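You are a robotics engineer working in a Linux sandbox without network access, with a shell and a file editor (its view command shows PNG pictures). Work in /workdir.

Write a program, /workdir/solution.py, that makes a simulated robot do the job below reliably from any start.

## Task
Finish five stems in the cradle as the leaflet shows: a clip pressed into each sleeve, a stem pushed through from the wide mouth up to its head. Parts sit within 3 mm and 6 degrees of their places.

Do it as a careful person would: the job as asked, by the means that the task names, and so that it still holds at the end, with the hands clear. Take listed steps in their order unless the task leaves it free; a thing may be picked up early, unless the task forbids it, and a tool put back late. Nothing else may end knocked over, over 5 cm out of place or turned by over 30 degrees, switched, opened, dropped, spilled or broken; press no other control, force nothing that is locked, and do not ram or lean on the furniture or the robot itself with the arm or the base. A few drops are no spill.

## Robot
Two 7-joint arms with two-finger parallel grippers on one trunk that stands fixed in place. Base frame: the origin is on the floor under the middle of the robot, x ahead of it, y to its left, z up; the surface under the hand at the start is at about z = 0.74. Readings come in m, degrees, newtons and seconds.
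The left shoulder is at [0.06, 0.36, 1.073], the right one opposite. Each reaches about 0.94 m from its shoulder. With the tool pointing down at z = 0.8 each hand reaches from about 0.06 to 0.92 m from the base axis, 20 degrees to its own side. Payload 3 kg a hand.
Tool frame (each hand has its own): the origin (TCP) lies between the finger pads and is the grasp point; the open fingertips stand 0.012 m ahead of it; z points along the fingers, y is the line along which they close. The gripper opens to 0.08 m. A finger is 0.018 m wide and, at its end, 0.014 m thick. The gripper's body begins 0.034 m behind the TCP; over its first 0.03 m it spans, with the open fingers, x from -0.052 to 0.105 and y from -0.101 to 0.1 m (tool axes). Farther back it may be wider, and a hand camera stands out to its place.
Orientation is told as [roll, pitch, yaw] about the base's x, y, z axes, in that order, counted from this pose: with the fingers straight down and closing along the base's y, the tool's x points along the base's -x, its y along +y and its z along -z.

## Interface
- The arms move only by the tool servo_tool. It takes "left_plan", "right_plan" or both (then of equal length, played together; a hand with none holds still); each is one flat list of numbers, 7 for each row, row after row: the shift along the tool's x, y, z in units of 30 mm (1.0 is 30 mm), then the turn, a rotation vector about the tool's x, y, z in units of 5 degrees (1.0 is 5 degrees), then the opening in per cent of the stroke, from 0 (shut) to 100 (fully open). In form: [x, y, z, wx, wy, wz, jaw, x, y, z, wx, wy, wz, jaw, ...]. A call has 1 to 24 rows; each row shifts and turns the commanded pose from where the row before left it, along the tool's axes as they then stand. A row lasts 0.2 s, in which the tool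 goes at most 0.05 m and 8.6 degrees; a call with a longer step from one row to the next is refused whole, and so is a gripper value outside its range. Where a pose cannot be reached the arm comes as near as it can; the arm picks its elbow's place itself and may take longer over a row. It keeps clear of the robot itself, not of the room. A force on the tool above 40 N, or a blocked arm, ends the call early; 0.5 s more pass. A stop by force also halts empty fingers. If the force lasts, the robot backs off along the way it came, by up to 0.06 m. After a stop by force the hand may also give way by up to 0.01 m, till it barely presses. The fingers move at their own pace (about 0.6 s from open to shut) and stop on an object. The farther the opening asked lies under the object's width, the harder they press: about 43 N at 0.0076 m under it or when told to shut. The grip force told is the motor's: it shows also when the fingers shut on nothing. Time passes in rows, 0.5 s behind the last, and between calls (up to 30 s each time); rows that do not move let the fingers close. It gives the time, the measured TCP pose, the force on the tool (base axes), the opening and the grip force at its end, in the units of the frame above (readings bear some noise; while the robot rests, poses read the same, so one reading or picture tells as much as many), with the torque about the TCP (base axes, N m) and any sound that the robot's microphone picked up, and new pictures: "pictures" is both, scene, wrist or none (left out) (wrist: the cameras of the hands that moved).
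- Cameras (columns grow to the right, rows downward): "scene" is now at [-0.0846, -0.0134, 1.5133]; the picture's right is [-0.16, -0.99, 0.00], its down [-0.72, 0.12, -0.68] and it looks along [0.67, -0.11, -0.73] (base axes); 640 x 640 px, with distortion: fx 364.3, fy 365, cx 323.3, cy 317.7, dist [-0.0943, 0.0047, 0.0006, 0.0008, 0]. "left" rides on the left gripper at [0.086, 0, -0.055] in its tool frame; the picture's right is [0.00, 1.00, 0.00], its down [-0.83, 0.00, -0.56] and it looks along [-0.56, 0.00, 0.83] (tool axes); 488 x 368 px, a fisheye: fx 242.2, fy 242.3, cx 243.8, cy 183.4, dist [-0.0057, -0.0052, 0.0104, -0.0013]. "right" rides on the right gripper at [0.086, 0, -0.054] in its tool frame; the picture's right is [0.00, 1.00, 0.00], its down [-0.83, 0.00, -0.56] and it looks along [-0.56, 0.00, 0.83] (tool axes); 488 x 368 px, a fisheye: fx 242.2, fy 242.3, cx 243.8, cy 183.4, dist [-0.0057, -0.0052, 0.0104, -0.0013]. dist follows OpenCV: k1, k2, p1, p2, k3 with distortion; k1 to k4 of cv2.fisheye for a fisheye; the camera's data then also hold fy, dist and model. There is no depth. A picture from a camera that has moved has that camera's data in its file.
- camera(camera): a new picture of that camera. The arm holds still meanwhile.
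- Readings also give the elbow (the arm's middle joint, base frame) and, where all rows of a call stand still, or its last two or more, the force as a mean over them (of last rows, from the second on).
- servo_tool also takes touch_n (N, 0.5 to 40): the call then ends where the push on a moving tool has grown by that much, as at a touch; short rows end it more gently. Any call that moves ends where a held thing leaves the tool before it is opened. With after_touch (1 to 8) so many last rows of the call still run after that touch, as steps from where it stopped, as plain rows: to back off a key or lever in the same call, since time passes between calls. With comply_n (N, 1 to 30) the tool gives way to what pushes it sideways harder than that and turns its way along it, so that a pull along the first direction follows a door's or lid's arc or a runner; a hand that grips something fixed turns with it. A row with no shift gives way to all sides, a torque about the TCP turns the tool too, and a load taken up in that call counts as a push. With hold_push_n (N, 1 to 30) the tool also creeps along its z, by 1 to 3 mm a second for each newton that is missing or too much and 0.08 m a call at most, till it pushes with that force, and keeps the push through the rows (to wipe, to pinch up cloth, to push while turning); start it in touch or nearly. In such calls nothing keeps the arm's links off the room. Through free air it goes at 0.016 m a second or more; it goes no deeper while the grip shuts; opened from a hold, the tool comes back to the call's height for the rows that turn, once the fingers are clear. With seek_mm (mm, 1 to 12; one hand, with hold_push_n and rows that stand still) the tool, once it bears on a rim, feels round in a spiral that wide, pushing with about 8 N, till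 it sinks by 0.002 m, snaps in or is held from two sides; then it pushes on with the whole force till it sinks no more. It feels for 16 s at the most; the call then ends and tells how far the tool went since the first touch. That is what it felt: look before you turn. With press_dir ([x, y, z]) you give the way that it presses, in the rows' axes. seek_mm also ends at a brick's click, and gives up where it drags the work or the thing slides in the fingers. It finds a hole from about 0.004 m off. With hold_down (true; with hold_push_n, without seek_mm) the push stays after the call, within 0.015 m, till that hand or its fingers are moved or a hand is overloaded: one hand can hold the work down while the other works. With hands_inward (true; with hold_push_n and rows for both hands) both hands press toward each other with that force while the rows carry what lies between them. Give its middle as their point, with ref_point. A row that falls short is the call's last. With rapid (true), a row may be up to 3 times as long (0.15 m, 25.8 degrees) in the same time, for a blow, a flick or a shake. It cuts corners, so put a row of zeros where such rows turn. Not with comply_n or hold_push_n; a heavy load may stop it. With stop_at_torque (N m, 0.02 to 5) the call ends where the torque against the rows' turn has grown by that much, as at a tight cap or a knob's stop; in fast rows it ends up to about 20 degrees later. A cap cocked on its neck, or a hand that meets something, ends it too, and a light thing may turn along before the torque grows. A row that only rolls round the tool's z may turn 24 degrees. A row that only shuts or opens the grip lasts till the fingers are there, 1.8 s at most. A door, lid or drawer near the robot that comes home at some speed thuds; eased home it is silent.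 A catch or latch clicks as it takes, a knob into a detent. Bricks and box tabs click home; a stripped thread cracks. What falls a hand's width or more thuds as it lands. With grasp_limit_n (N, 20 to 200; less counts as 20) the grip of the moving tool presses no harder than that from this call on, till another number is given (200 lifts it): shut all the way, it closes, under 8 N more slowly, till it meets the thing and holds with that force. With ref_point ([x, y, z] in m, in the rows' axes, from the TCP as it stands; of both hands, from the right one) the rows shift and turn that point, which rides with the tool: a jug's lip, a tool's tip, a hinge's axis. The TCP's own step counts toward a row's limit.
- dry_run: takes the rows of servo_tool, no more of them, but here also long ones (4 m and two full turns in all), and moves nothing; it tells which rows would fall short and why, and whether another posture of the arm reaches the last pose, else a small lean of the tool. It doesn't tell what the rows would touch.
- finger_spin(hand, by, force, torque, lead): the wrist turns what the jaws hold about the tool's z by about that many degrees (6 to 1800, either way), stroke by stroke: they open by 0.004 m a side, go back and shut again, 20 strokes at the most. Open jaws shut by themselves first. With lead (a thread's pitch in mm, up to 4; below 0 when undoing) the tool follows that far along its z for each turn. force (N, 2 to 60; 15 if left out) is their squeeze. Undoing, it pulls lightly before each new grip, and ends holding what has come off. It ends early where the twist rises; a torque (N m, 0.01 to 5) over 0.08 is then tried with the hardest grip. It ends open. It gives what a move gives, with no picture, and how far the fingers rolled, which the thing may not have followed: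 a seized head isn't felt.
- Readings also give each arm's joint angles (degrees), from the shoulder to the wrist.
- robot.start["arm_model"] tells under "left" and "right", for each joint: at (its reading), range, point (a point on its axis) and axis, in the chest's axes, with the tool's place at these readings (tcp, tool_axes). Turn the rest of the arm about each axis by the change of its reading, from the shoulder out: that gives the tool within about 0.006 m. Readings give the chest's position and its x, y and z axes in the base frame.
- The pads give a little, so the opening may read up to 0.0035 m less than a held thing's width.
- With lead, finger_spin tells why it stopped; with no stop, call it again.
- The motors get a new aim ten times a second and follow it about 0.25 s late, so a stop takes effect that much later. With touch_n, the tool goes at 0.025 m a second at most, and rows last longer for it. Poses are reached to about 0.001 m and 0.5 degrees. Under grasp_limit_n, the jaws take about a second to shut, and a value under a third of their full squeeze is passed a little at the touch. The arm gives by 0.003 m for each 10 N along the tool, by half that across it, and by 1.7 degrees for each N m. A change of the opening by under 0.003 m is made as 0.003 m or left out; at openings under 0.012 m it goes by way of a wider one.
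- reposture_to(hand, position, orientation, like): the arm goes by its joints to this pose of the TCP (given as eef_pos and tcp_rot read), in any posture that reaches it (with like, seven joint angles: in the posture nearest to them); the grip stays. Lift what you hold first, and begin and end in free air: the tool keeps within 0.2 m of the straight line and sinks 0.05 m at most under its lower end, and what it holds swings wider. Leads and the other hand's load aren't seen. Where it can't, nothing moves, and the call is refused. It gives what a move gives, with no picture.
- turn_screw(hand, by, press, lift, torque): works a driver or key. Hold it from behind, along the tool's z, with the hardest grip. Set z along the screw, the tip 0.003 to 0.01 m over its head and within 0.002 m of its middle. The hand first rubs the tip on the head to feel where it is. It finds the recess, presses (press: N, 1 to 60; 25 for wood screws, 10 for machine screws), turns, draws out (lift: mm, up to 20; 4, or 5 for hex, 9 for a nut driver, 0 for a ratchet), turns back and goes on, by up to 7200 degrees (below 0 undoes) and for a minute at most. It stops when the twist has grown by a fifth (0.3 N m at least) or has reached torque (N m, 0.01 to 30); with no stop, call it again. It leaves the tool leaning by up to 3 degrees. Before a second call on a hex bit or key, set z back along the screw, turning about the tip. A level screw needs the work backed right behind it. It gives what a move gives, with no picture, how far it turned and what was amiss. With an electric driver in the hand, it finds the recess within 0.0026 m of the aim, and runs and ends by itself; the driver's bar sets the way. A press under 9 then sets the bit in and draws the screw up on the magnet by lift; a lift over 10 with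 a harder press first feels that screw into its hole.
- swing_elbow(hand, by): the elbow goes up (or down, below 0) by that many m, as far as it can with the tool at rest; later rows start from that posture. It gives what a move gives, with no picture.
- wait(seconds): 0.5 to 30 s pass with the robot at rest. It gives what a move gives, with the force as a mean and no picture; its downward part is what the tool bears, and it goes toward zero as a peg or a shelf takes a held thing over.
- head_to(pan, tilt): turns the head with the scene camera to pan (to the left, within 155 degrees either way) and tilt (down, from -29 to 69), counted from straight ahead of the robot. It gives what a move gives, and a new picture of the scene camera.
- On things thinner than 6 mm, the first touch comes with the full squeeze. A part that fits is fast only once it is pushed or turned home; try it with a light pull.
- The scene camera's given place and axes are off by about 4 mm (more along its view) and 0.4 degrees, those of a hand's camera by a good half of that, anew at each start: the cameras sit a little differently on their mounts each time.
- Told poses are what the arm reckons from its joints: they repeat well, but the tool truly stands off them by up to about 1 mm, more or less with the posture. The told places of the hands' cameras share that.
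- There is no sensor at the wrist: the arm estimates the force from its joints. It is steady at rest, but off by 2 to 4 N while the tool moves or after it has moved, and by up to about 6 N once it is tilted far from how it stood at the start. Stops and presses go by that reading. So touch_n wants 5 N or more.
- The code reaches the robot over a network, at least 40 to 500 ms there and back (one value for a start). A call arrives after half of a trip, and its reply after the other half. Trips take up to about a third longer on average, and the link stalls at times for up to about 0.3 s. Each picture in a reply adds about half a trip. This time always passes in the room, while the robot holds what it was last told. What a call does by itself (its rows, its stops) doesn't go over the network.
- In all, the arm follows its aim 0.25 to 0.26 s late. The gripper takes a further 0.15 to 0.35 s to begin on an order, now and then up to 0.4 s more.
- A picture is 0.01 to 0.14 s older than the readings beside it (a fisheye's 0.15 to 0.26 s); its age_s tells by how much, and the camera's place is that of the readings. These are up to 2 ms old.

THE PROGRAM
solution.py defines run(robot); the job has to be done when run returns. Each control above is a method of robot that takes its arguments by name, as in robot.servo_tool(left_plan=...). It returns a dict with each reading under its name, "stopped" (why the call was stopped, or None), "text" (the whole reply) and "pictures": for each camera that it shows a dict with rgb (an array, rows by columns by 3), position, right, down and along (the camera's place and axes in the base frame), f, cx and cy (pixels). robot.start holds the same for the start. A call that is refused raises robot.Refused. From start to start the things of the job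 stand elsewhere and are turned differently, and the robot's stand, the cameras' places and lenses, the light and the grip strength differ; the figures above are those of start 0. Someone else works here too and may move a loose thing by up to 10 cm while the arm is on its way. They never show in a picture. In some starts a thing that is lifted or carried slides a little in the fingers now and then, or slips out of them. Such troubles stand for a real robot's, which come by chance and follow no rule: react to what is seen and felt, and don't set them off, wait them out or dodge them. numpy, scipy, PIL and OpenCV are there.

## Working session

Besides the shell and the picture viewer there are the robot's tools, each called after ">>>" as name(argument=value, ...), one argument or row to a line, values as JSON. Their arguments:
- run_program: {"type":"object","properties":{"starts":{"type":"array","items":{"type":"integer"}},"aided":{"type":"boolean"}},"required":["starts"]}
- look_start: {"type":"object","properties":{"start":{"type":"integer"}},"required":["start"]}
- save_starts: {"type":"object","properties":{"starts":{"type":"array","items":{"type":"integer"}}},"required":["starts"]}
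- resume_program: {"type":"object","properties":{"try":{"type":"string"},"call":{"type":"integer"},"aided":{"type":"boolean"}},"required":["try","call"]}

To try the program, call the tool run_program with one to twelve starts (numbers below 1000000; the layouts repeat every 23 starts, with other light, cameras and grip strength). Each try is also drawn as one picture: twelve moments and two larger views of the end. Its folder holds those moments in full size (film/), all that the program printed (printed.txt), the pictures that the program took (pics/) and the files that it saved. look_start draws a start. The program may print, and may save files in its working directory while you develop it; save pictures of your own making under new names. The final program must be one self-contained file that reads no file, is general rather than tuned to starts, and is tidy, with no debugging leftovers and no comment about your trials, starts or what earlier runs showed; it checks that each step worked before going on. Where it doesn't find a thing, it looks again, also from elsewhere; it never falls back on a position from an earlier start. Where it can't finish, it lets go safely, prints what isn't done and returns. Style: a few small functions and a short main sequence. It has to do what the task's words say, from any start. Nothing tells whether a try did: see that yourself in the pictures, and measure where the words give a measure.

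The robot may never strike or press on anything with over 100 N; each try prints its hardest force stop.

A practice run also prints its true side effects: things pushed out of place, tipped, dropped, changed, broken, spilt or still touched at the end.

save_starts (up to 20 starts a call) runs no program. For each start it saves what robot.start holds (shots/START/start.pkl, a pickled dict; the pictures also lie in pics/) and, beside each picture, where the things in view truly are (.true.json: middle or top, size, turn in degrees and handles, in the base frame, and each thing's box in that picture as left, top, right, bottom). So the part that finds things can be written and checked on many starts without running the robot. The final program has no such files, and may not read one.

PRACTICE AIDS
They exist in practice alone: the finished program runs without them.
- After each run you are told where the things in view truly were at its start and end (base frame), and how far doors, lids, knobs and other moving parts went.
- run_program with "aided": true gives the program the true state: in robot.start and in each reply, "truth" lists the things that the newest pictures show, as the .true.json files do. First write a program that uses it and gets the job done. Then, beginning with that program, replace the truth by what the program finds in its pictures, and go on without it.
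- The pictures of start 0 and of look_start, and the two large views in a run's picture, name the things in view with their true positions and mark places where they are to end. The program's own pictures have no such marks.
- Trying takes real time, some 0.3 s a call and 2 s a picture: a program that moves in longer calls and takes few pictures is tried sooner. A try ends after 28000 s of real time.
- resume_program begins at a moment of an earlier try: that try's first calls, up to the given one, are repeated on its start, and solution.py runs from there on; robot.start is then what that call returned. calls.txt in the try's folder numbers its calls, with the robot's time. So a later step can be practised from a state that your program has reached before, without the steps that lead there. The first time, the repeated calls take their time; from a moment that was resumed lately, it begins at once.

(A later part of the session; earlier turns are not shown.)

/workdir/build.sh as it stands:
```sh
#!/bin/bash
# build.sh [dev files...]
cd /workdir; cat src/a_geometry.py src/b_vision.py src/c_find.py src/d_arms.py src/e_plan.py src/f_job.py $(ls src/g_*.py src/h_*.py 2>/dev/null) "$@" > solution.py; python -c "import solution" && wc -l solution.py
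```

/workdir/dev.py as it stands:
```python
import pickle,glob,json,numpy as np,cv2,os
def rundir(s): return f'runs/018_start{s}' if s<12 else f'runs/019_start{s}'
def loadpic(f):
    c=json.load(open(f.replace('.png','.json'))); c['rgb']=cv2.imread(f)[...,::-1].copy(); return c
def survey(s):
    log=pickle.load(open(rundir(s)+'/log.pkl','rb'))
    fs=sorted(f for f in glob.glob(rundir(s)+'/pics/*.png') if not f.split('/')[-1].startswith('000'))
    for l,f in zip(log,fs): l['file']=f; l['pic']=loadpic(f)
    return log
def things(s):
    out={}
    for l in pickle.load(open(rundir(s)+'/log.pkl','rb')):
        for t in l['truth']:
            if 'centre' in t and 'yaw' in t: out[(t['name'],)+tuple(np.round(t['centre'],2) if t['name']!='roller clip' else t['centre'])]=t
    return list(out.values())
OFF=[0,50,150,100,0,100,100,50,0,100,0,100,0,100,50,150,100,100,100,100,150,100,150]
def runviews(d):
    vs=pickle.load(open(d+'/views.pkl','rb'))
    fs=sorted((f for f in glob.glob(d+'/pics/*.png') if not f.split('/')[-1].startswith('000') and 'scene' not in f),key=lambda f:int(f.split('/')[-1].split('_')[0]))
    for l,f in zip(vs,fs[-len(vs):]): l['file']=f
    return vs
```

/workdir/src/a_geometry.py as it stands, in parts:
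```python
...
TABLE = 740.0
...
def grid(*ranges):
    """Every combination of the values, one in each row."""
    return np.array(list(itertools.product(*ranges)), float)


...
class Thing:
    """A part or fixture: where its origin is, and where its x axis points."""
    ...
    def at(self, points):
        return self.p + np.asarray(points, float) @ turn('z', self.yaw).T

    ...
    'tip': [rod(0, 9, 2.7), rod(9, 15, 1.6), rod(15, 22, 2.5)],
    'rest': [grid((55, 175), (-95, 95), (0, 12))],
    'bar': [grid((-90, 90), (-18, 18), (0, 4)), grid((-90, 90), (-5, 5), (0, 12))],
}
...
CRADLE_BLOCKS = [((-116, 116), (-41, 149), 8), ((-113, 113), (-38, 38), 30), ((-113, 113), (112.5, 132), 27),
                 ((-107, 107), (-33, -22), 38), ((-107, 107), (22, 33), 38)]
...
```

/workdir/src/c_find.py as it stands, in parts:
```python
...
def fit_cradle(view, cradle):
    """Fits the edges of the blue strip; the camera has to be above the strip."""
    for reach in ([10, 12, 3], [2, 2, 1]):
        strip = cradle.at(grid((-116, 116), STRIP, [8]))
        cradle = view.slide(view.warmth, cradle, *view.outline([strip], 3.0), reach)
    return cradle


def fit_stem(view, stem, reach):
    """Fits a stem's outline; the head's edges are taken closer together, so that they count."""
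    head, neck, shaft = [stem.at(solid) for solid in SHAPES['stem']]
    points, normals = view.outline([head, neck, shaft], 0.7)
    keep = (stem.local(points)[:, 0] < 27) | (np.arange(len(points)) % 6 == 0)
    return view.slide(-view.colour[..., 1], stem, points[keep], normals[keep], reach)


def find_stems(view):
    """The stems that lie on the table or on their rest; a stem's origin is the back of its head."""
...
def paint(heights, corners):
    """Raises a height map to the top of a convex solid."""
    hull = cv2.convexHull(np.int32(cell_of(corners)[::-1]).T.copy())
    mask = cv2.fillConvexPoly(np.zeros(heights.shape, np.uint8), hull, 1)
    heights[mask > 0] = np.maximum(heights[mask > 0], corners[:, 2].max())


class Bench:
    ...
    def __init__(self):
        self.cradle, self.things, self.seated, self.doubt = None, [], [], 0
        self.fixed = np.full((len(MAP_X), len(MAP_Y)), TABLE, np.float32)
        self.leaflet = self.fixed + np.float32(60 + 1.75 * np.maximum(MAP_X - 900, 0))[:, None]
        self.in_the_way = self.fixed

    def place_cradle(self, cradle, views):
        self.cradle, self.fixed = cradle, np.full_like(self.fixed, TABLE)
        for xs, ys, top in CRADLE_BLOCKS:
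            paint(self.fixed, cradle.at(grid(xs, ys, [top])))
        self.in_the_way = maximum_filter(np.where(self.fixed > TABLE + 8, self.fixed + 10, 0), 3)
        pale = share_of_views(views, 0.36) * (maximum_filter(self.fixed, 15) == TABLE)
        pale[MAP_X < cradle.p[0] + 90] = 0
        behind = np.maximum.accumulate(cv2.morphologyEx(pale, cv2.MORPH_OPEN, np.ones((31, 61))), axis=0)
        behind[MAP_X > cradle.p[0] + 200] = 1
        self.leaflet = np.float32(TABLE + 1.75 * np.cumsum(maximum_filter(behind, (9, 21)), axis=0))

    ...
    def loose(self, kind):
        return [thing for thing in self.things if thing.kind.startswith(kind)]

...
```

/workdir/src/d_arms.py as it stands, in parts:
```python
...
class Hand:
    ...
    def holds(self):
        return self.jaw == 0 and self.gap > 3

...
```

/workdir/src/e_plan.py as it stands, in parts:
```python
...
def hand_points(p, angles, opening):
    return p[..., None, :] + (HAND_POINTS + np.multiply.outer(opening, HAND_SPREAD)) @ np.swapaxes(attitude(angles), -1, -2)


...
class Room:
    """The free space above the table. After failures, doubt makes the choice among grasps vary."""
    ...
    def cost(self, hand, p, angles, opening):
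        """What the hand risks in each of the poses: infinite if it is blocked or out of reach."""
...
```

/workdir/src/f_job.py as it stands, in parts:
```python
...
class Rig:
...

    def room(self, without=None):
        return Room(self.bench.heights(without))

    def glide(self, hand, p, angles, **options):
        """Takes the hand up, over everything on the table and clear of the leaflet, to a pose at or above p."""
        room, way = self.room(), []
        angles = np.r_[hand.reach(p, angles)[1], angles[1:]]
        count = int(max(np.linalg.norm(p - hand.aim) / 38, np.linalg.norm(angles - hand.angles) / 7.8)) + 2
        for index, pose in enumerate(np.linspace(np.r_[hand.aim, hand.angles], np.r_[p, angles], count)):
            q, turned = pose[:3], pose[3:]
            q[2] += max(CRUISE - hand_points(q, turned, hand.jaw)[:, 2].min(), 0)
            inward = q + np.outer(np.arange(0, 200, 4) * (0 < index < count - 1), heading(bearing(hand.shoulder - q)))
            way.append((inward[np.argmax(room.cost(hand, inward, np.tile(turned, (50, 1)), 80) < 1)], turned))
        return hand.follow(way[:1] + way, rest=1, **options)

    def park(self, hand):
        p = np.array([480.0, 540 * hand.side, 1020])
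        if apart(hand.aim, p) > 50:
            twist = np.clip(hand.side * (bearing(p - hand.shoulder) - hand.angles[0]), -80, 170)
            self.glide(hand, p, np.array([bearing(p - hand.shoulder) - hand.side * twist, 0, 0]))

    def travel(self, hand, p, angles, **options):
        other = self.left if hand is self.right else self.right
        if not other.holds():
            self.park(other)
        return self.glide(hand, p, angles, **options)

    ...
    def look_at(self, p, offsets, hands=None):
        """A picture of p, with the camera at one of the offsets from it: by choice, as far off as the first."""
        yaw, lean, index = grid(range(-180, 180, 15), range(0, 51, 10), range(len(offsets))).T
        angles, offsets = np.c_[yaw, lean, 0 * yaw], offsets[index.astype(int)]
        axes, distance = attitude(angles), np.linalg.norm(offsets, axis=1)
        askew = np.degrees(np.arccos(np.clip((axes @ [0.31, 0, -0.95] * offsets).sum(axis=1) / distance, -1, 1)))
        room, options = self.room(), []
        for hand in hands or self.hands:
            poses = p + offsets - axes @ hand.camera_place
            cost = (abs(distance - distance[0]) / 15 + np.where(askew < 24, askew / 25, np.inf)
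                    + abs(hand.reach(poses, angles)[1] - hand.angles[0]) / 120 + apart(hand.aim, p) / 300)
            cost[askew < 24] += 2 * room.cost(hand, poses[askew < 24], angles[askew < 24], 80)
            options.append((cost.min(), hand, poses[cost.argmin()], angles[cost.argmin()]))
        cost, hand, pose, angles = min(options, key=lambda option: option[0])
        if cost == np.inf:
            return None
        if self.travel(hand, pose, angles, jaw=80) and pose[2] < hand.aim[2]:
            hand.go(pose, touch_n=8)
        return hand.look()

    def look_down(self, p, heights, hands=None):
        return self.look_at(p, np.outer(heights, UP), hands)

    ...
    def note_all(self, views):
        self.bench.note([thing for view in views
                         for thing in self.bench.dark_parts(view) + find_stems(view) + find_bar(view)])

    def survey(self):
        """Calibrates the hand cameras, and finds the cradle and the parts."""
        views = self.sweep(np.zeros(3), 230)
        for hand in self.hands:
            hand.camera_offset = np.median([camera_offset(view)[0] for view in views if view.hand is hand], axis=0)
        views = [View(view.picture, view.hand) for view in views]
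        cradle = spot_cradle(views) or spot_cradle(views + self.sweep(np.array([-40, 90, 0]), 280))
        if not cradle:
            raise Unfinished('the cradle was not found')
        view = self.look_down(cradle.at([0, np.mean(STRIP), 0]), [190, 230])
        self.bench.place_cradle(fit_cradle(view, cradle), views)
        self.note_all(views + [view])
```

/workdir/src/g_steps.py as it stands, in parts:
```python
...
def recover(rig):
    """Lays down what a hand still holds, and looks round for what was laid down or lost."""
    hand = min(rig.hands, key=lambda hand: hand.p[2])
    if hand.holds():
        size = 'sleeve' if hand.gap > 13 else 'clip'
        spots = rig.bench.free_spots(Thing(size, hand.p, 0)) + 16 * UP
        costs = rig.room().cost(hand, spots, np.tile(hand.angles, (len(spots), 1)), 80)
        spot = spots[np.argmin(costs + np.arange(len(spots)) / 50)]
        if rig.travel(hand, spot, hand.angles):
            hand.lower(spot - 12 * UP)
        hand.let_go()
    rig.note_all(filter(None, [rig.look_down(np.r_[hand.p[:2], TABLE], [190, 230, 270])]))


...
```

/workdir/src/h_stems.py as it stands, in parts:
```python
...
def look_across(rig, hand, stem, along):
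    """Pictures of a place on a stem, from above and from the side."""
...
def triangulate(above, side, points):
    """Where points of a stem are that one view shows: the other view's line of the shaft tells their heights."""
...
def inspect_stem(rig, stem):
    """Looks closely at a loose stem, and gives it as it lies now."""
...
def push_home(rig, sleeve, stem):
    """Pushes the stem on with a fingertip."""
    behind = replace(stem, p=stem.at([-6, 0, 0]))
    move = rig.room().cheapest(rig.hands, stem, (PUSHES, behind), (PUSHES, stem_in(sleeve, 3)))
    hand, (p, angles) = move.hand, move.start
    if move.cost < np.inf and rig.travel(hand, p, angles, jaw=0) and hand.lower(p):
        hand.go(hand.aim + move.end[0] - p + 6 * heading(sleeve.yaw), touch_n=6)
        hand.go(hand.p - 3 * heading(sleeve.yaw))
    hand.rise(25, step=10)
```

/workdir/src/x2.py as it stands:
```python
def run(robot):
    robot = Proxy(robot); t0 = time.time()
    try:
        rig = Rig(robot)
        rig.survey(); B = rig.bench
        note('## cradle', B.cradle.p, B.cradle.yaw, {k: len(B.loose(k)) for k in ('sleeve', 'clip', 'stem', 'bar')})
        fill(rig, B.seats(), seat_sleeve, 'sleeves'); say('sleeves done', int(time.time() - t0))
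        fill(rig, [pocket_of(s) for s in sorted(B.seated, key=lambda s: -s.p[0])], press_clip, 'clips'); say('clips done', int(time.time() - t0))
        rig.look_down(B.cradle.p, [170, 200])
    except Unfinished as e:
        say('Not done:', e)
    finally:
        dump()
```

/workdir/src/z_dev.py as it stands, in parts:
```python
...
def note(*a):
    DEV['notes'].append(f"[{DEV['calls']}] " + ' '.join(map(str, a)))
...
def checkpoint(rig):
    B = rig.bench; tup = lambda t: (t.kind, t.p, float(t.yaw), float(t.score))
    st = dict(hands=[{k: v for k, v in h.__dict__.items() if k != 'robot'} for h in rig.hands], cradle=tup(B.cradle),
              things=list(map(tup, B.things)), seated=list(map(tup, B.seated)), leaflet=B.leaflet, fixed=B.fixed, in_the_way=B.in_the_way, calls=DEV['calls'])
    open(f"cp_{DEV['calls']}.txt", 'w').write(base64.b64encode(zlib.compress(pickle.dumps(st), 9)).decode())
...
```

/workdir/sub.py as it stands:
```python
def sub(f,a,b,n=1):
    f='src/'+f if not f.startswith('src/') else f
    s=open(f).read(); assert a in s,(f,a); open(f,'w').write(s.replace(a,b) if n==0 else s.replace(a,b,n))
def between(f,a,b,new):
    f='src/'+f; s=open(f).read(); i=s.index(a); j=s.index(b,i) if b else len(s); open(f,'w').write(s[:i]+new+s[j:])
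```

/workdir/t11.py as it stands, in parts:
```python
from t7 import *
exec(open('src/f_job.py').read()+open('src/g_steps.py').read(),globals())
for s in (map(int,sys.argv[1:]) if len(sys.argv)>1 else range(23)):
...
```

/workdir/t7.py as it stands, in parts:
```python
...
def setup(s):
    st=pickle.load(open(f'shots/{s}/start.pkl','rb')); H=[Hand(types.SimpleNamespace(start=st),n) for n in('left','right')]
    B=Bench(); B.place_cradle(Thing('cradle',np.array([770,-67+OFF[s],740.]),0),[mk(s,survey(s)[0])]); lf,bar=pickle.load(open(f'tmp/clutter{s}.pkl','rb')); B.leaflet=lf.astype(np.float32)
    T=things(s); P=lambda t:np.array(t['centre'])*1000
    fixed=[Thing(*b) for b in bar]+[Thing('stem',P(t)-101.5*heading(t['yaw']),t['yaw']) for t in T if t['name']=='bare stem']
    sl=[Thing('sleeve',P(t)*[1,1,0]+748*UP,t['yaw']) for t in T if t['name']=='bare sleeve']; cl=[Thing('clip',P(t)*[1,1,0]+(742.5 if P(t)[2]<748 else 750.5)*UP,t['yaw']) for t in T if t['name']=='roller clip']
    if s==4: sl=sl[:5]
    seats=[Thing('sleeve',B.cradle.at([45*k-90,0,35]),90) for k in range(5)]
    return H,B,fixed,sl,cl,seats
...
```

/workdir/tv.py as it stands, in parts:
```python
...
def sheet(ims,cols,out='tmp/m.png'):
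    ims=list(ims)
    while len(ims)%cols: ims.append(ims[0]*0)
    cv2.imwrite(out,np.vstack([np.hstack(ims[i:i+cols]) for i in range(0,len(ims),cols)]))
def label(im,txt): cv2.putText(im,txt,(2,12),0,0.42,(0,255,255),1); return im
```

View /workdir/tmp/m.png

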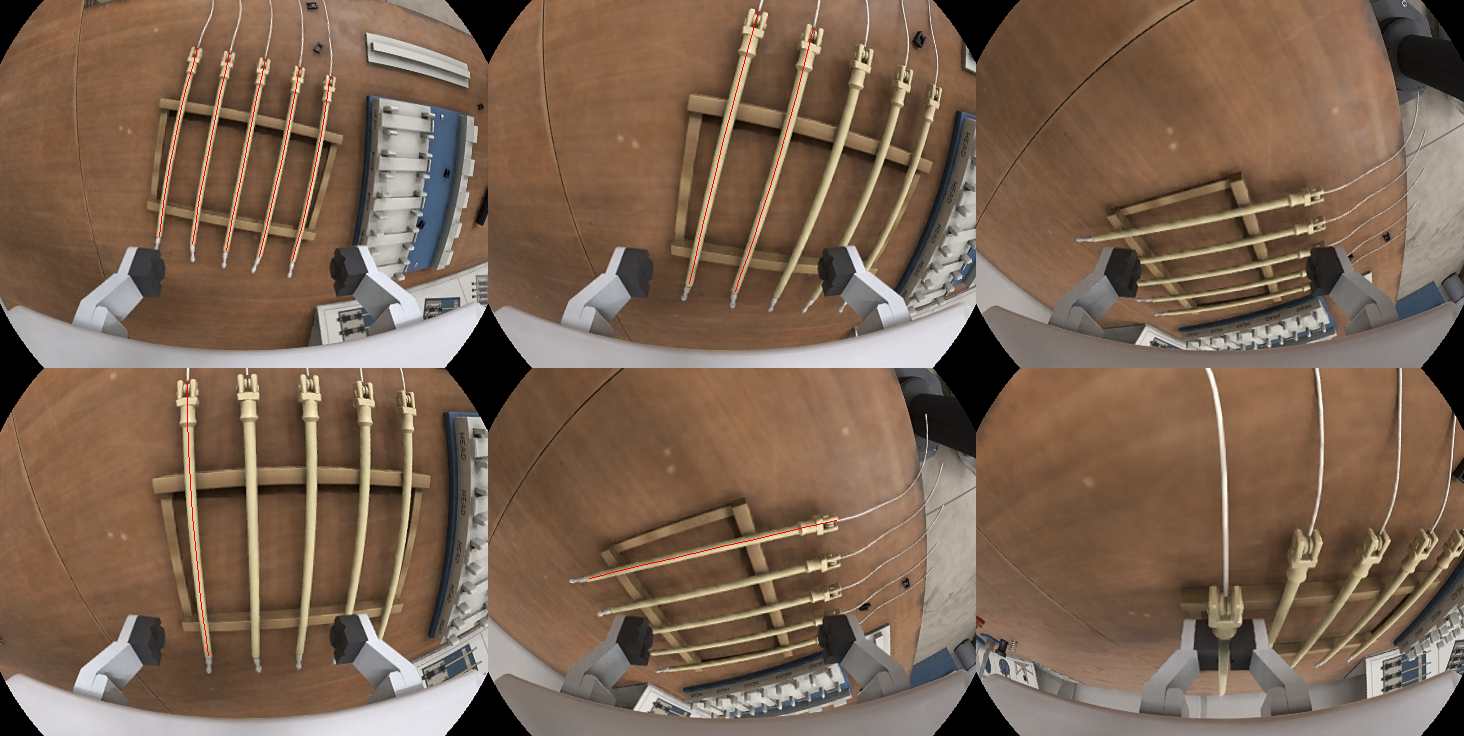

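```bash
cd /workdir; python - <<'E'
from sub import *
between('h_stems.py','def inspect_stem','def plan_stem','''def inspect_stem(rig, stem):
    """Looks closely at a loose stem, and gives it as it lies now."""
    above, side = look_across(rig, rig.right, stem, 25)
    rig.bench.things.remove(stem)
    seen = fit_stem(above, fit_stem(above, stem, [8, 8, 3]), [2, 1, 1])
    if seen.score < 0.5:
        raise Mishap
    seen.p = triangulate(above, side, seen.at(grid((25, 150, 0), [0], [0])))[2]
    rig.bench.note([seen])
    return seen


''')
E
./build.sh src/z_dev.py src/x4.py
```

```text
1256 solution.py
```

>>> run_program(
  starts=[3],
  aided=true,
)

```text
start 3: the program ran to its end; ended at 200 s after 135 calls; force stops 0; side effects: none; picture: runs/029_start3/film.png
truly, at the start (base frame, m): bare sleeve middle [0.741, 0.37, 0.748], turned -170.0 degrees; bare stem middle [0.741, -0.073, 0.755], turned -9.0 degrees; bare sleeve middle [0.606, 0.259, 0.748], turned 20.0 degrees; bare stem middle [0.733, -0.108, 0.755], turned -11.0 degrees; bare sleeve middle [0.669, 0.428, 0.748], turned -99.0 degrees; bare stem middle [0.726, -0.143, 0.755], turned -12.0 degrees; bare sleeve middle [0.652, 0.321, 0.748], turned 165.0 degrees; bare stem middle [0.719, -0.178, 0.755], turned -13.0 degrees; bare sleeve middle [0.79, 0.259, 0.748], turned 165.0 degrees; bare stem middle [0.712, -0.213, 0.755], turned -15.0 degrees; tied white cord middle [0.57, -0.086, 0.745]; tied white cord middle [0.562, -0.121, 0.744]; tied white cord middle [0.577, -0.055, 0.745]; tied white cord middle [0.554, -0.155, 0.743]; tied white cord middle [0.547, -0.186, 0.742]; clip bar middle [0.597, 0.083, 0.746], turned -90.0 degrees
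truly, at the end (base frame, m): bare sleeve middle [0.741, 0.37, 0.748], turned -170.0 degrees; bare stem middle [0.741, -0.071, 0.755], turned -8.0 degrees; bare sleeve middle [0.606, 0.259, 0.748], turned 20.0 degrees; bare stem middle [0.733, -0.108, 0.755], turned -11.0 degrees; bare sleeve middle [0.669, 0.428, 0.748], turned -99.0 degrees; bare stem middle [0.726, -0.143, 0.755], turned -11.0 degrees; bare sleeve middle [0.652, 0.321, 0.748], turned 165.0 degrees; bare stem middle [0.719, -0.177, 0.755], turned -12.0 degrees; bare sleeve middle [0.79, 0.259, 0.748], turned 165.0 degrees; bare stem middle [0.712, -0.213, 0.755], turned -15.0 degrees; roller clip middle [0.737, 0.127, 0.75], turned -12.0 degrees; roller clip middle [0.548, -0.059, 0.742], turned -87.0 degrees; roller clip middle [0.606, -0.064, 0.742], turned 149.0 degrees; tied white cord middle [0.578, -0.05, 0.745]; stem rest middle [0.74, -0.145, 0.746], turned -102.0 degrees; tied white cord middle [0.57, -0.079, 0.745]
truly, parts that move: flat brown box right lid wing turns from 90 (shut) to 0 (open) degrees: 0 at the start, 0 to 0 on the way, 0 at the end; white tip turns from 0 (shut) to 90 (open) degrees: 8 at the start, 8 to 8 on the way, 8 at the end; white tip turns from 0 (shut) to 90 (open) degrees: -5 at the start, -5 to -4.8 on the way, -4.8 at the end; white tip turns from 0 (shut) to 90 (open) degrees: -5 at the start, -5 to 4 on the way, 4 at the end; white tip turns from 0 (shut) to 90 (open) degrees: 3 at the start, 3 to 3 on the way, 3 at the end; white tip turns from 0 (shut) to 90 (open) degrees: 7.8 at the start, 7.8 to 7.8 on the way, 7.8 at the end; white tip turns from 0 (shut) to 90 (open) degrees: -7 at the start, -7 to -7 on the way, -7 at the end; white tip turns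 from 0 (shut) to 90 (open) degrees: -3.2 at the start, -3.2 to -3.2 on the way, -3.2 at the end
[4] 5
[29] 0 0 30 [-0.3  0.2 -0.3] [ 712. -213.  755.] y-15.0 t0 z[0.751, 0.759] | [ 712. -213.  755.] y-15.0 t0 z[0.751, 0.759] | [ 711. -214.  780.] y-15.0 t0 z[0.776, 0.785] | [ 711. -213.  755.] y-15.0 t0 z[0.751, 0.759]
[52] 0 1 30 [ 0.1 -0.4 -0.2] [ 719. -178.  755.] y-13.0 t0 z[0.751, 0.759] | [ 719. -177.  755.] y-13.0 t0 z[0.751, 0.76] | [ 719. -177.  781.] y-12.0 t0 z[0.776, 0.786] | [ 719. -177.  755.] y-12.0 t0 z[0.751, 0.759]
[80] -18 0 30 [-0.4 -0.7 -0.2] [ 726. -143.  755.] y-12.0 t0 z[0.751, 0.759] | [ 726. -142.  756.] y-11.0 t12 z[0.749, 0.764] | [ 726. -142.  782.] y-11.0 t13 z[0.774, 0.789] | [ 726. -143.  755.] y-11.0 t0 z[0.751, 0.759]
[107] 0 -1 200 [-0.2 -0.2 -0.2] [ 734. -108.  755.] y-11.0 t0 z[0.751, 0.759] | [ 733. -109.  756.] y-10.0 t1 z[0.75, 0.761] | [ 732. -109.  781.] y-10.0 t1 z[0.775, 0.786] | [ 733. -108.  755.] y-11.0 t0 z[0.751, 0.759]
[134] 0 1 200 [-0.   0.2  0.5] [741. -73. 755.] y-9.0 t0 z[0.751, 0.759] | [741. -71. 756.] y-8.0 t0 z[0.751, 0.761] | [741. -71. 780.] y-8.0 t0 z[0.775, 0.785] | [741. -71. 755.] y-8.0 t0 z[0.751, 0.759]
```

```bash
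cd /workdir; python - <<'E'
from sub import *
between('c_find.py','    def place_cradle','        pale =','''    def furnish(self, cradle, views):
        """Maps the cradle, the rest under the stems, and the leaflet."""
        self.cradle, stems = cradle, self.loose('stem')
        for xs, ys, top in CRADLE_BLOCKS:
            paint(self.fixed, cradle.at(grid(xs, ys, [top])))
        if stems:
            middle = Thing('rest', np.median([stem.p for stem in stems], axis=0), np.median([stem.yaw for stem in stems]))
            paint(self.fixed, middle.at(grid((55, 175), (-95, 95), [-3])))
        self.in_the_way = maximum_filter(np.where(self.fixed > TABLE + 8, self.fixed + 10, 0), 3)
''')
sub('c_find.py',"self.in_the_way = self.fixed\n","self.in_the_way = self.fixed.copy()\n")
sub('a_geometry.py',"    'rest': [grid((55, 175), (-95, 95), (0, 12))],\n","")
between('f_job.py','    def room(','    def glide','''    def other(self, hand):
        return self.left if hand is self.right else self.right

    def room(self, hand):
        """The free space for a hand. The other one is in its way only while it holds something."""
        heights, other = self.bench.heights(), self.other(hand)
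        if other.holds():
            paint(heights, np.vstack(hand_points(other.p + grid((-50, 50), (-50, 50), [0]), other.angles, 40)))
        return Room(heights)

''')
sub('f_job.py',"room, way = self.room(), []","room, way = self.room(hand), []")
sub('f_job.py','''        other = self.left if hand is self.right else self.right
        if not other.holds():
            self.park(other)
''','''        if not self.other(hand).holds():
            self.park(self.other(hand))
''')
sub('f_job.py',"        room, options = self.room(), []\n","        options = []\n")
sub('f_job.py',"2 * room.cost(hand, poses[askew","2 * self.room(hand).cost(hand, poses[askew")
sub('f_job.py','''        if cost == np.inf:
            return None
        if self.travel(hand, pose, angles, jaw=80) and pose[2] < hand.aim[2]:
''','''        if cost == np.inf or not self.travel(hand, pose, angles, jaw=80):
            return None
        if pose[2] < hand.aim[2]:
''')
sub('f_job.py','''        self.bench.place_cradle(fit_cradle(view, cradle), views)
        self.note_all(views + [view])''','''        self.bench.note([stem for view in views for stem in find_stems(view)])
        self.bench.furnish(fit_cradle(view, cradle), views)
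        self.note_all(views + [view])''')
sub('g_steps.py',"rig.room().cost","rig.room(hand).cost")
sub('h_stems.py',"rig.room().cheapest","Room(rig.bench.heights()).cheapest")
sub('x2.py',"        rig.look_down(B.cradle.p, [170, 200])","        checkpoint(rig); rig.look_down(B.cradle.p, [170, 200])")
E
sed -i 's/B.place_cradle(/B.furnish(/' t7.py; ./build.sh src/z_dev.py src/x2.py
```

```text
1261 solution.py
```

>>> run_program(
  starts=[2,6,14,0],
  aided=true,
)

```text
start 2: the program ran to its end; ended at 1185 s after 675 calls; force stops 0; side effects: none; picture: runs/030_start2/film.png
truly, at the start (base frame, m): bare sleeve middle [0.585, 0.289, 0.748], turned -20.0 degrees; bare stem middle [0.701, -0.081, 0.755], turned 19.0 degrees; bare sleeve middle [0.913, 0.423, 0.748], turned 54.0 degrees; bare stem middle [0.711, -0.115, 0.755], turned 17.0 degrees; bare sleeve middle [0.636, 0.45, 0.748], turned -141.0 degrees; bare stem middle [0.721, -0.149, 0.755], turned 16.0 degrees; bare sleeve middle [0.716, 0.28, 0.748], turned 165.0 degrees; bare stem middle [0.731, -0.184, 0.755], turned 15.0 degrees; bare sleeve middle [0.683, 0.376, 0.748], turned -169.0 degrees; bare stem middle [0.741, -0.218, 0.755], turned 13.0 degrees; roller clip middle [0.566, -0.016, 0.742], turned -7.0 degrees; roller clip middle [0.577, 0.017, 0.742], turned 49.0 degrees; tied white cord middle [0.557, -0.172, 0.744]; tied white cord middle [0.565, -0.206, 0.745]; tied white cord middle [0.549, -0.141, 0.744]; tied white cord middle [0.574, -0.24, 0.744]
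truly, at the end (base frame, m): bare sleeve middle [0.86, 0.08, 0.777], turned 90.0 degrees; bare stem middle [0.701, -0.081, 0.755], turned 19.0 degrees; bare sleeve middle [0.68, 0.081, 0.777], turned 90.0 degrees; bare stem middle [0.711, -0.115, 0.755], turned 17.0 degrees; bare sleeve middle [0.814, 0.081, 0.794], turned 90.0 degrees; bare stem middle [0.721, -0.149, 0.755], turned 16.0 degrees; bare sleeve middle [0.815, 0.08, 0.777], turned 90.0 degrees; bare stem middle [0.731, -0.184, 0.755], turned 15.0 degrees; bare sleeve middle [0.838, 0.08, 0.779], turned 90.0 degrees; bare stem middle [0.741, -0.218, 0.755], turned 13.0 degrees; roller clip middle [0.715, 0.011, 0.742], turned 125.0 degrees; roller clip middle [0.627, 0.009, 0.742], turned 96.0 degrees; roller clip middle [0.834, 0.16, 0.75], turned -145.0 degrees; roller clip middle [0.566, -0.016, 0.742], turned -7.0 degrees; roller clip middle [0.577, 0.017, 0.742], turned 49.0 degrees; clip bar middle [0.597, 0.133, 0.746], turned -90.0 degrees
truly, parts that move: white tip turns from 0 (shut) to 90 (open) degrees: -5 at the start, -5 to 4 on the way, 4 at the end; white tip turns from 0 (shut) to 90 (open) degrees: -5 at the start, -5 to -5 on the way, -5 at the end; white tip turns from 0 (shut) to 90 (open) degrees: 8 at the start, 8 to 8 on the way, 8 at the end; white tip turns from 0 (shut) to 90 (open) degrees: 4 at the start, 4 to 4 on the way, 4 at the end; white tip turns from 0 (shut) to 90 (open) degrees: -7 at the start, -7 to -7 on the way, -7 at the end; flat brown box right lid wing turns from 90 (shut) to 0 (open) degrees: 0 at the start, 0 to 0 on the way, 0 at the end; flat brown box lid flap turns from 90 (shut) to 0 (open) degrees: 0 at the start, 0 to 0 on the way, 0 at the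 end; white tip turns from 0 (shut) to 90 (open) degrees: 3 at the start, 3 to 3 on the way, 3 at the end
[78] ## MISHAP in seat_sleeve
[100] ## MISHAP in seat_sleeve
[119] ## MISHAP in seat_sleeve
[675] Not done: no sleeve could be taken

start 6: the program ran to its end; ended at 791 s after 438 calls; force stops 0; side effects: none; picture: runs/030_start6/film.png
truly, at the start (base frame, m): bare sleeve middle [0.741, 0.288, 0.748], turned 89.0 degrees; bare stem middle [0.754, -0.134, 0.755], turned 11.0 degrees; bare sleeve middle [0.635, -0.067, 0.748], turned 175.0 degrees; bare stem middle [0.759, -0.17, 0.755], turned 9.0 degrees; bare sleeve middle [0.67, 0.366, 0.748], turned 70.0 degrees; bare stem middle [0.764, -0.205, 0.755], turned 8.0 degrees; bare sleeve middle [0.804, 0.25, 0.748], turned -68.0 degrees; bare stem middle [0.769, -0.241, 0.755], turned 7.0 degrees; bare sleeve middle [0.794, 0.435, 0.748], turned -58.0 degrees; bare stem middle [0.774, -0.276, 0.755], turned 5.0 degrees; roller clip middle [0.644, 0.291, 0.742], turned -80.0 degrees; roller clip middle [0.57, 0.223, 0.742], turned -121.0 degrees; roller clip middle [0.657, 0.086, 0.75], turned -87.0 degrees; tied white cord middle [0.598, -0.205, 0.745]; tied white cord middle [0.594, -0.173, 0.745]; tied white cord middle [0.602, -0.24, 0.745]
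truly, at the end (base frame, m): bare sleeve middle [0.726, 0.039, 0.778], turned 88.0 degrees; bare stem middle [0.754, -0.134, 0.755], turned 11.0 degrees; bare sleeve middle [0.86, 0.034, 0.776], turned 90.0 degrees; bare stem middle [0.759, -0.17, 0.755], turned 9.0 degrees; bare sleeve middle [0.815, 0.033, 0.776], turned 90.0 degrees; bare stem middle [0.764, -0.205, 0.755], turned 8.0 degrees; bare sleeve middle [0.77, 0.034, 0.776], turned 90.0 degrees; bare stem middle [0.769, -0.241, 0.755], turned 7.0 degrees; bare sleeve middle [0.68, 0.034, 0.776], turned 90.0 degrees; bare stem middle [0.774, -0.276, 0.755], turned 5.0 degrees; roller clip middle [0.86, 0.036, 0.784], turned 90.0 degrees; roller clip middle [0.726, 0.041, 0.786], turned 91.0 degrees; roller clip middle [0.815, 0.035, 0.784], turned 90.0 degrees; roller clip middle [0.77, 0.036, 0.784], turned 92.0 degrees; roller clip middle [0.68, 0.036, 0.784], turned 88.0 degrees; clip bar middle [0.597, 0.083, 0.746], turned -90.0 degrees
truly, parts that move: white tip turns from 0 (shut) to 90 (open) degrees: -5 at the start, -5 to -5 on the way, -5 at the end; white tip turns from 0 (shut) to 90 (open) degrees: 8 at the start, 8 to 8 on the way, 8 at the end; white tip turns from 0 (shut) to 90 (open) degrees: 3 at the start, 3 to 3 on the way, 3 at the end; white tip turns from 0 (shut) to 90 (open) degrees: -7 at the start, -7 to -7 on the way, -7 at the end; white tip turns from 0 (shut) to 90 (open) degrees: 4 at the start, 4 to 4 on the way, 4 at the end; flat brown box right lid wing turns from 90 (shut) to 0 (open) degrees: 0 at the start, 0 to 0 on the way, 0 at the end; flat brown box right back ear turns from 90 (shut) to 0 (open) degrees: 0 at the start, 0 to 0 on the way, 0 at the end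; flat brown box lid flap turns from 90 (shut) to 0 (open) degrees: 0 at the start, 0 to 0 on the way, 0 at the end
[158] sleeves done 486
[404] ## MISHAP in press_clip
[435] clips done 1155

start 14: the program ran to its end; ended at 771 s after 470 calls; force stops 0; side effects: none; picture: runs/030_start14/film.png
truly, at the start (base frame, m): bare sleeve middle [0.636, 0.308, 0.748], turned -83.0 degrees; bare stem middle [0.797, -0.199, 0.755], turned -2.0 degrees; bare sleeve middle [0.802, 0.303, 0.748], turned -13.0 degrees; bare stem middle [0.794, -0.234, 0.755], turned -4.0 degrees; bare sleeve middle [0.776, 0.23, 0.748], turned -167.0 degrees; bare stem middle [0.791, -0.27, 0.755], turned -5.0 degrees; bare sleeve middle [0.562, 0.282, 0.748], turned 43.0 degrees; bare stem middle [0.787, -0.306, 0.755], turned -6.0 degrees; bare sleeve middle [0.874, 0.226, 0.748], turned -143.0 degrees; bare stem middle [0.784, -0.341, 0.755], turned -8.0 degrees; tied white cord middle [0.633, -0.199, 0.745]; tied white cord middle [0.629, -0.231, 0.745]; tied white cord middle [0.625, -0.266, 0.745]; tied white cord middle [0.621, -0.301, 0.744]; tied white cord middle [0.617, -0.333, 0.744]; clip bar middle [0.597, 0.033, 0.746], turned -90.0 degrees
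truly, at the end (base frame, m): bare sleeve middle [0.725, -0.017, 0.776], turned 90.0 degrees; bare stem middle [0.797, -0.199, 0.755], turned -2.0 degrees; bare sleeve middle [0.77, -0.017, 0.776], turned 90.0 degrees; bare stem middle [0.794, -0.234, 0.755], turned -4.0 degrees; bare sleeve middle [0.68, -0.017, 0.776], turned 90.0 degrees; bare stem middle [0.791, -0.27, 0.755], turned -5.0 degrees; bare sleeve middle [0.815, -0.018, 0.776], turned 90.0 degrees; bare stem middle [0.787, -0.306, 0.755], turned -6.0 degrees; bare sleeve middle [0.86, -0.018, 0.776], turned 90.0 degrees; bare stem middle [0.784, -0.341, 0.755], turned -8.0 degrees; roller clip middle [0.68, -0.015, 0.784], turned 91.0 degrees; roller clip middle [0.725, -0.015, 0.784], turned 90.0 degrees; roller clip middle [0.86, -0.016, 0.784], turned 91.0 degrees; roller clip middle [0.77, -0.015, 0.784], turned 90.0 degrees; roller clip middle [0.815, -0.016, 0.784], turned 92.0 degrees; clip bar middle [0.597, 0.033, 0.746], turned -90.0 degrees
truly, parts that move: flat brown box right lid wing turns from 90 (shut) to 0 (open) degrees: 0 at the start, 0 to 0 on the way, 0 at the end; flat brown box right back ear turns from 90 (shut) to 0 (open) degrees: 0 at the start, 0 to 0 on the way, 0 at the end; white tip turns from 0 (shut) to 90 (open) degrees: -5 at the start, -5 to -5 on the way, -5 at the end; white tip turns from 0 (shut) to 90 (open) degrees: 8 at the start, 8 to 8 on the way, 8 at the end; white tip turns from 0 (shut) to 90 (open) degrees: 4 at the start, 4 to 4 on the way, 4 at the end; flat brown box lid flap turns from 90 (shut) to 0 (open) degrees: 0 at the start, 0 to 0 on the way, 0 at the end; flat brown box lid turns from 90 (shut) to 0 (open) degrees: 0 at the start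, 0 to 0 on the way, 0 at the end; flat brown box left lid wing turns from 90 (shut) to 0 (open) degrees: 0 at the start, 0 to 0 on the way, 0 at the end
[188] sleeves done 515
[467] clips done 1097

start 0: the program ran to its end; ended at 871 s after 411 calls; force stops 0; side effects: none; picture: runs/030_start0/film.png
truly, at the start (base frame, m): bare sleeve middle [0.587, 0.191, 0.748], turned 5.0 degrees; bare stem middle [0.7, -0.21, 0.755], turned 6.0 degrees; bare sleeve middle [0.587, 0.114, 0.748], turned 165.0 degrees; bare stem middle [0.702, -0.245, 0.755], turned 4.0 degrees; bare sleeve middle [0.849, 0.142, 0.748], turned -135.0 degrees; bare stem middle [0.704, -0.281, 0.755], turned 3.0 degrees; bare sleeve middle [0.725, 0.118, 0.748], turned -28.0 degrees; bare stem middle [0.706, -0.317, 0.755], turned 2.0 degrees; bare sleeve middle [0.795, 0.307, 0.748], turned 124.0 degrees; bare stem middle [0.708, -0.353, 0.755], turned 0.0 degrees; roller clip middle [0.708, 0.245, 0.742], turned -179.0 degrees; tied white cord middle [0.538, -0.235, 0.741]; tied white cord middle [0.539, -0.266, 0.741]; tied white cord middle [0.54, -0.301, 0.74]; tied white cord middle [0.541, -0.336, 0.74]; tied white cord middle [0.543, -0.368, 0.739]
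truly, at the end (base frame, m): bare sleeve middle [0.681, -0.066, 0.776], turned 90.0 degrees; bare stem middle [0.7, -0.21, 0.755], turned 6.0 degrees; bare sleeve middle [0.816, -0.066, 0.776], turned 90.0 degrees; bare stem middle [0.702, -0.245, 0.755], turned 4.0 degrees; bare sleeve middle [0.86, -0.066, 0.776], turned 90.0 degrees; bare stem middle [0.704, -0.281, 0.755], turned 3.0 degrees; bare sleeve middle [0.725, -0.066, 0.776], turned 90.0 degrees; bare stem middle [0.706, -0.317, 0.755], turned 2.0 degrees; bare sleeve middle [0.77, -0.066, 0.776], turned 90.0 degrees; bare stem middle [0.708, -0.353, 0.755], turned 0.0 degrees; roller clip middle [0.77, -0.064, 0.784], turned 89.0 degrees; roller clip middle [0.816, -0.064, 0.784], turned 92.0 degrees; roller clip middle [0.681, -0.064, 0.784], turned 90.0 degrees; roller clip middle [0.725, -0.064, 0.784], turned 90.0 degrees; roller clip middle [0.86, -0.064, 0.784], turned 90.0 degrees; clip bar middle [0.597, -0.017, 0.746], turned -90.0 degrees
truly, parts that move: flat brown box right back ear turns from 90 (shut) to 0 (open) degrees: 0 at the start, 0 to 0 on the way, 0 at the end; white tip turns from 0 (shut) to 90 (open) degrees: 3 at the start, 3 to 4 on the way, 4 at the end; white tip turns from 0 (shut) to 90 (open) degrees: 8 at the start, 8 to 8 on the way, 8 at the end; white tip turns from 0 (shut) to 90 (open) degrees: -5 at the start, -5 to -5 on the way, -5 at the end; white tip turns from 0 (shut) to 90 (open) degrees: 3 at the start, 3 to 3 on the way, 3 at the end; white tip turns from 0 (shut) to 90 (open) degrees: 4 at the start, 4 to 4 on the way, 4 at the end; white tip turns from 0 (shut) to 90 (open) degrees: -7 at the start, -7 to -7 on the way, -7 at the end; flat brown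 box lid flap turns from 90 (shut) to 0 (open) degrees: 0 at the start, 0 to 0 on the way, 0 at the end
[191] sleeves done 617
[408] clips done 1181
```

```bash
cd /workdir; grep "##" runs/030_start2/notes.txt | head -24 | cut -c1-170; sed -n '/^\[66\]/,/^\[78\]/p' runs/030_start2/notes.txt | grep -v "##" | cut -c1-170; echo; grep "##" runs/030_start6/notes.txt | sed -n '/^\[3[0-9][0-9]\]/,$p' | cut -c1-170; python - <<'E'
from tv import *
vs=runviews('runs/030_start2'); ims=[label(cv2.imread(l['file']),str(l['call'])) for l in vs if 48<l['call']<120]
print([l['call'] for l in vs if 48<l['call']<120]); sheet(ims[:12],4); im=cv2.imread('tmp/m.png'); cv2.imwrite('tmp/m.png',cv2.resize(im,None,fx=.8,fy=.8,interpolation=cv2.INTER_AREA))
E
```

```text
[29] ## cradle [769.8  81.6 740. ] -0.0002315002622310658 {'sleeve': 5, 'clip': 5, 'stem': 5, 'bar': 1}
[32] ## inspect sleeve [585.8 287.8 747.9] -20 s0.77 err [ 0.8 -1.2 -0.1] -0 left 12s
[32] ## plan 0.1 left [90. 25.  0.] o80 -> GOAL [859.8  81.6 775. ] 90 0s
[38] ## take True gap 67.9 19s
[42] ## in_hand sleeve [856.5  79.5 804.8] 90 s0.73 err [-1.5 -0.5 -0.2] -0 shift [-0.   1.7 -0. ] 0s
[54] ## seat_sleeve sleeve [857.9  79.3 775. ] 89 s0.57 err [-2.1 -0.7 -2. ] -1 true [860.  80. 777.] 86s
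[57] ## inspect sleeve [715.  279.5 747.9] 164 s0.73 err [-1.  -0.5 -0.1] -1 left 7s
[57] ## plan 0.1 left [90. 25.  0.] o80 -> GOAL [814.8  81.6 775. ] 90 0s
[63] ## take True gap 67.9 14s
[66] ## in_hand sleeve [813.8  78.9 804.9] 90 s0.62 err [-1.2 -1.1 -0.1] -0 shift [-0.  -0.7  0. ] 0s
[78] ## MISHAP in seat_sleeve
[84] ## inspect sleeve [682.9 375.6 747.9] -169 s0.70 err [-0.1 -0.4 -0.1] 0 left 8s
[84] ## plan 0.1 left [90. 25.  0.] o80 -> GOAL [814.8  81.6 775. ] 90 0s
[90] ## take True gap 67.6 16s
[93] ## in_hand sleeve [813.1  79.5 804.8] 90 s0.40 err [-0.9 -0.5 -0.2] -0 shift [0.  0.1 0. ] 0s
[100] ## MISHAP in seat_sleeve
[106] ## inspect sleeve [635.3 449.6 747.9] -141 s0.71 err [-0.7 -0.4 -0.1] -0 left 9s
[106] ## plan 0.1 left [90. 25.  0.] o80 -> GOAL [814.8  81.6 775. ] 90 0s
[111] ## take True gap 67.9 15s
[114] ## in_hand sleeve [812.9  80.4 804.8] 90 s0.45 err [-1.1 -0.6 -0.2] -0 shift [0.  0.3 0. ] 0s
[119] ## MISHAP in seat_sleeve
[125] ## inspect sleeve [912.6 422.5 747.9] 54 s0.65 err [-0.4 -0.5 -0.1] -0 left 9s
[125] ## plan 4.8 left [150.  25.   0.] o49 -> sleeve [590.  281.6 747.9] 60 0s
[131] ## take True gap 18.6 15s
[67] l 2 [810.9  81.3 816.5] [   0.3   25.3 -179.9] F [-1.  -0.5 -1.7] gap 67.9   
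[68] l 1 [811.1  81.7 795.8] [   0.3   25.3 -179.9] F [-1.  -0.4 -0.5] gap 67.9 {'touch_n': 6}  
[69] l 1 [811.3  81.6 788.5] [   0.5   25.4 -179.8] F [-2.  -0.8  2.7] gap 67.9 {'touch_n': 6}  
[70] l 2 [810.9  81.  788.4] [   0.5   25.4 -179.8] F [-1.8  0.5  3.2] gap 67.9   
[71] l 2 [810.8  81.  788.3] [   0.6   25.5 -179.7] F [-1.2 -0.1  4.3] gap 67.9   
[72] l 2 [810.7  81.  788.2] [   0.7   25.5 -179.7] F [-1.7  0.3  5.8] gap 67.9   
[73] l 2 [810.9  80.9 788.1] [   0.9   25.5 -179.8] F [-3.6 -0.6  7.2] gap 67.9   
[74] l 2 [810.9  81.  788.1] [   1.    25.6 -179.7] F [-2.4 -0.5  8.5] gap 67.9   
[75] l 1 [810.8  80.9 788. ] [   1.    25.6 -179.7] F [-2.2 -1.1 -0.5] gap 79.7   
[76] l 2 [809.4  82.2 801.2] [ -0.1  25.  179.8] F [-2.2 -0.7 -2.3] gap 79.7   
[77] l 2 [809.4  82.  801.8] [ -0.1  25.1 179.9] F [-2.4 -1.  -2.2] gap 79.7   

[303] ## press False [731.6  38.6 801.6]
[314] ## press True [729.2  38.4 801.2]
[316] ## press_clip snap [724.2  39.  785.5] 170s
[320] ## inspect clip [658.2  86.9 750.5] -86 s0.53 err [1.2 0.9 0.5] 1 left 9s
[320] ## plan 1.4 left [ 0. 10.  0.] o19 -> clip [570.  234.4 742.5] 0 1s
[327] ## take True gap 6.4 16s
[338] ## inspect clip [571.2 235.4 742.5] -3 s0.62 err [0.2 0.4 0.5] -2 left 9s
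[338] ## plan 0.1 left [-90.  20.   0.] o19 -> GOAL [681.2  37.2 785.5] 89 0s
[344] ## take True gap 10.4 15s
[347] ## in_hand clip [685.3  36.7 802.6] 89 s0.66 err [ 0.3 -0.3  0.6] -1 shift [0. 0. 0.] 0s
[359] ## press False [679.   36.8 800.9]
[369] ## press False [680.4  36.9 801.3]
[381] ## press False [679.1  37.4 801.1]
[393] ## press False [679.8  38.8 801.1]
[403] ## press False [679.3  35.5 799.8]
[404] ## MISHAP in press_clip
[416] ## inspect clip [572.2 234.8 742.5] 92 s0.56 err [ 0.2 -0.2  0.5] 3 left 9s
[416] ## plan 0.1 left [-90.  20.   0.] o19 -> GOAL [681.2  37.2 785.5] 89 0s
[421] ## take True gap 10.4 12s
[424] ## in_hand clip [684.5  38.3 802.4] 89 s0.66 err [0.5 0.3 0.4] 2 shift [-0.   0.1  0. ] 0s
[433] ## press True [678.7  35.6 800.2]
[435] ## press_clip snap [681.2  37.2 785.5] 56s
[54, 57, 66, 78, 81, 84, 93, 100, 103, 106, 114, 119]
```

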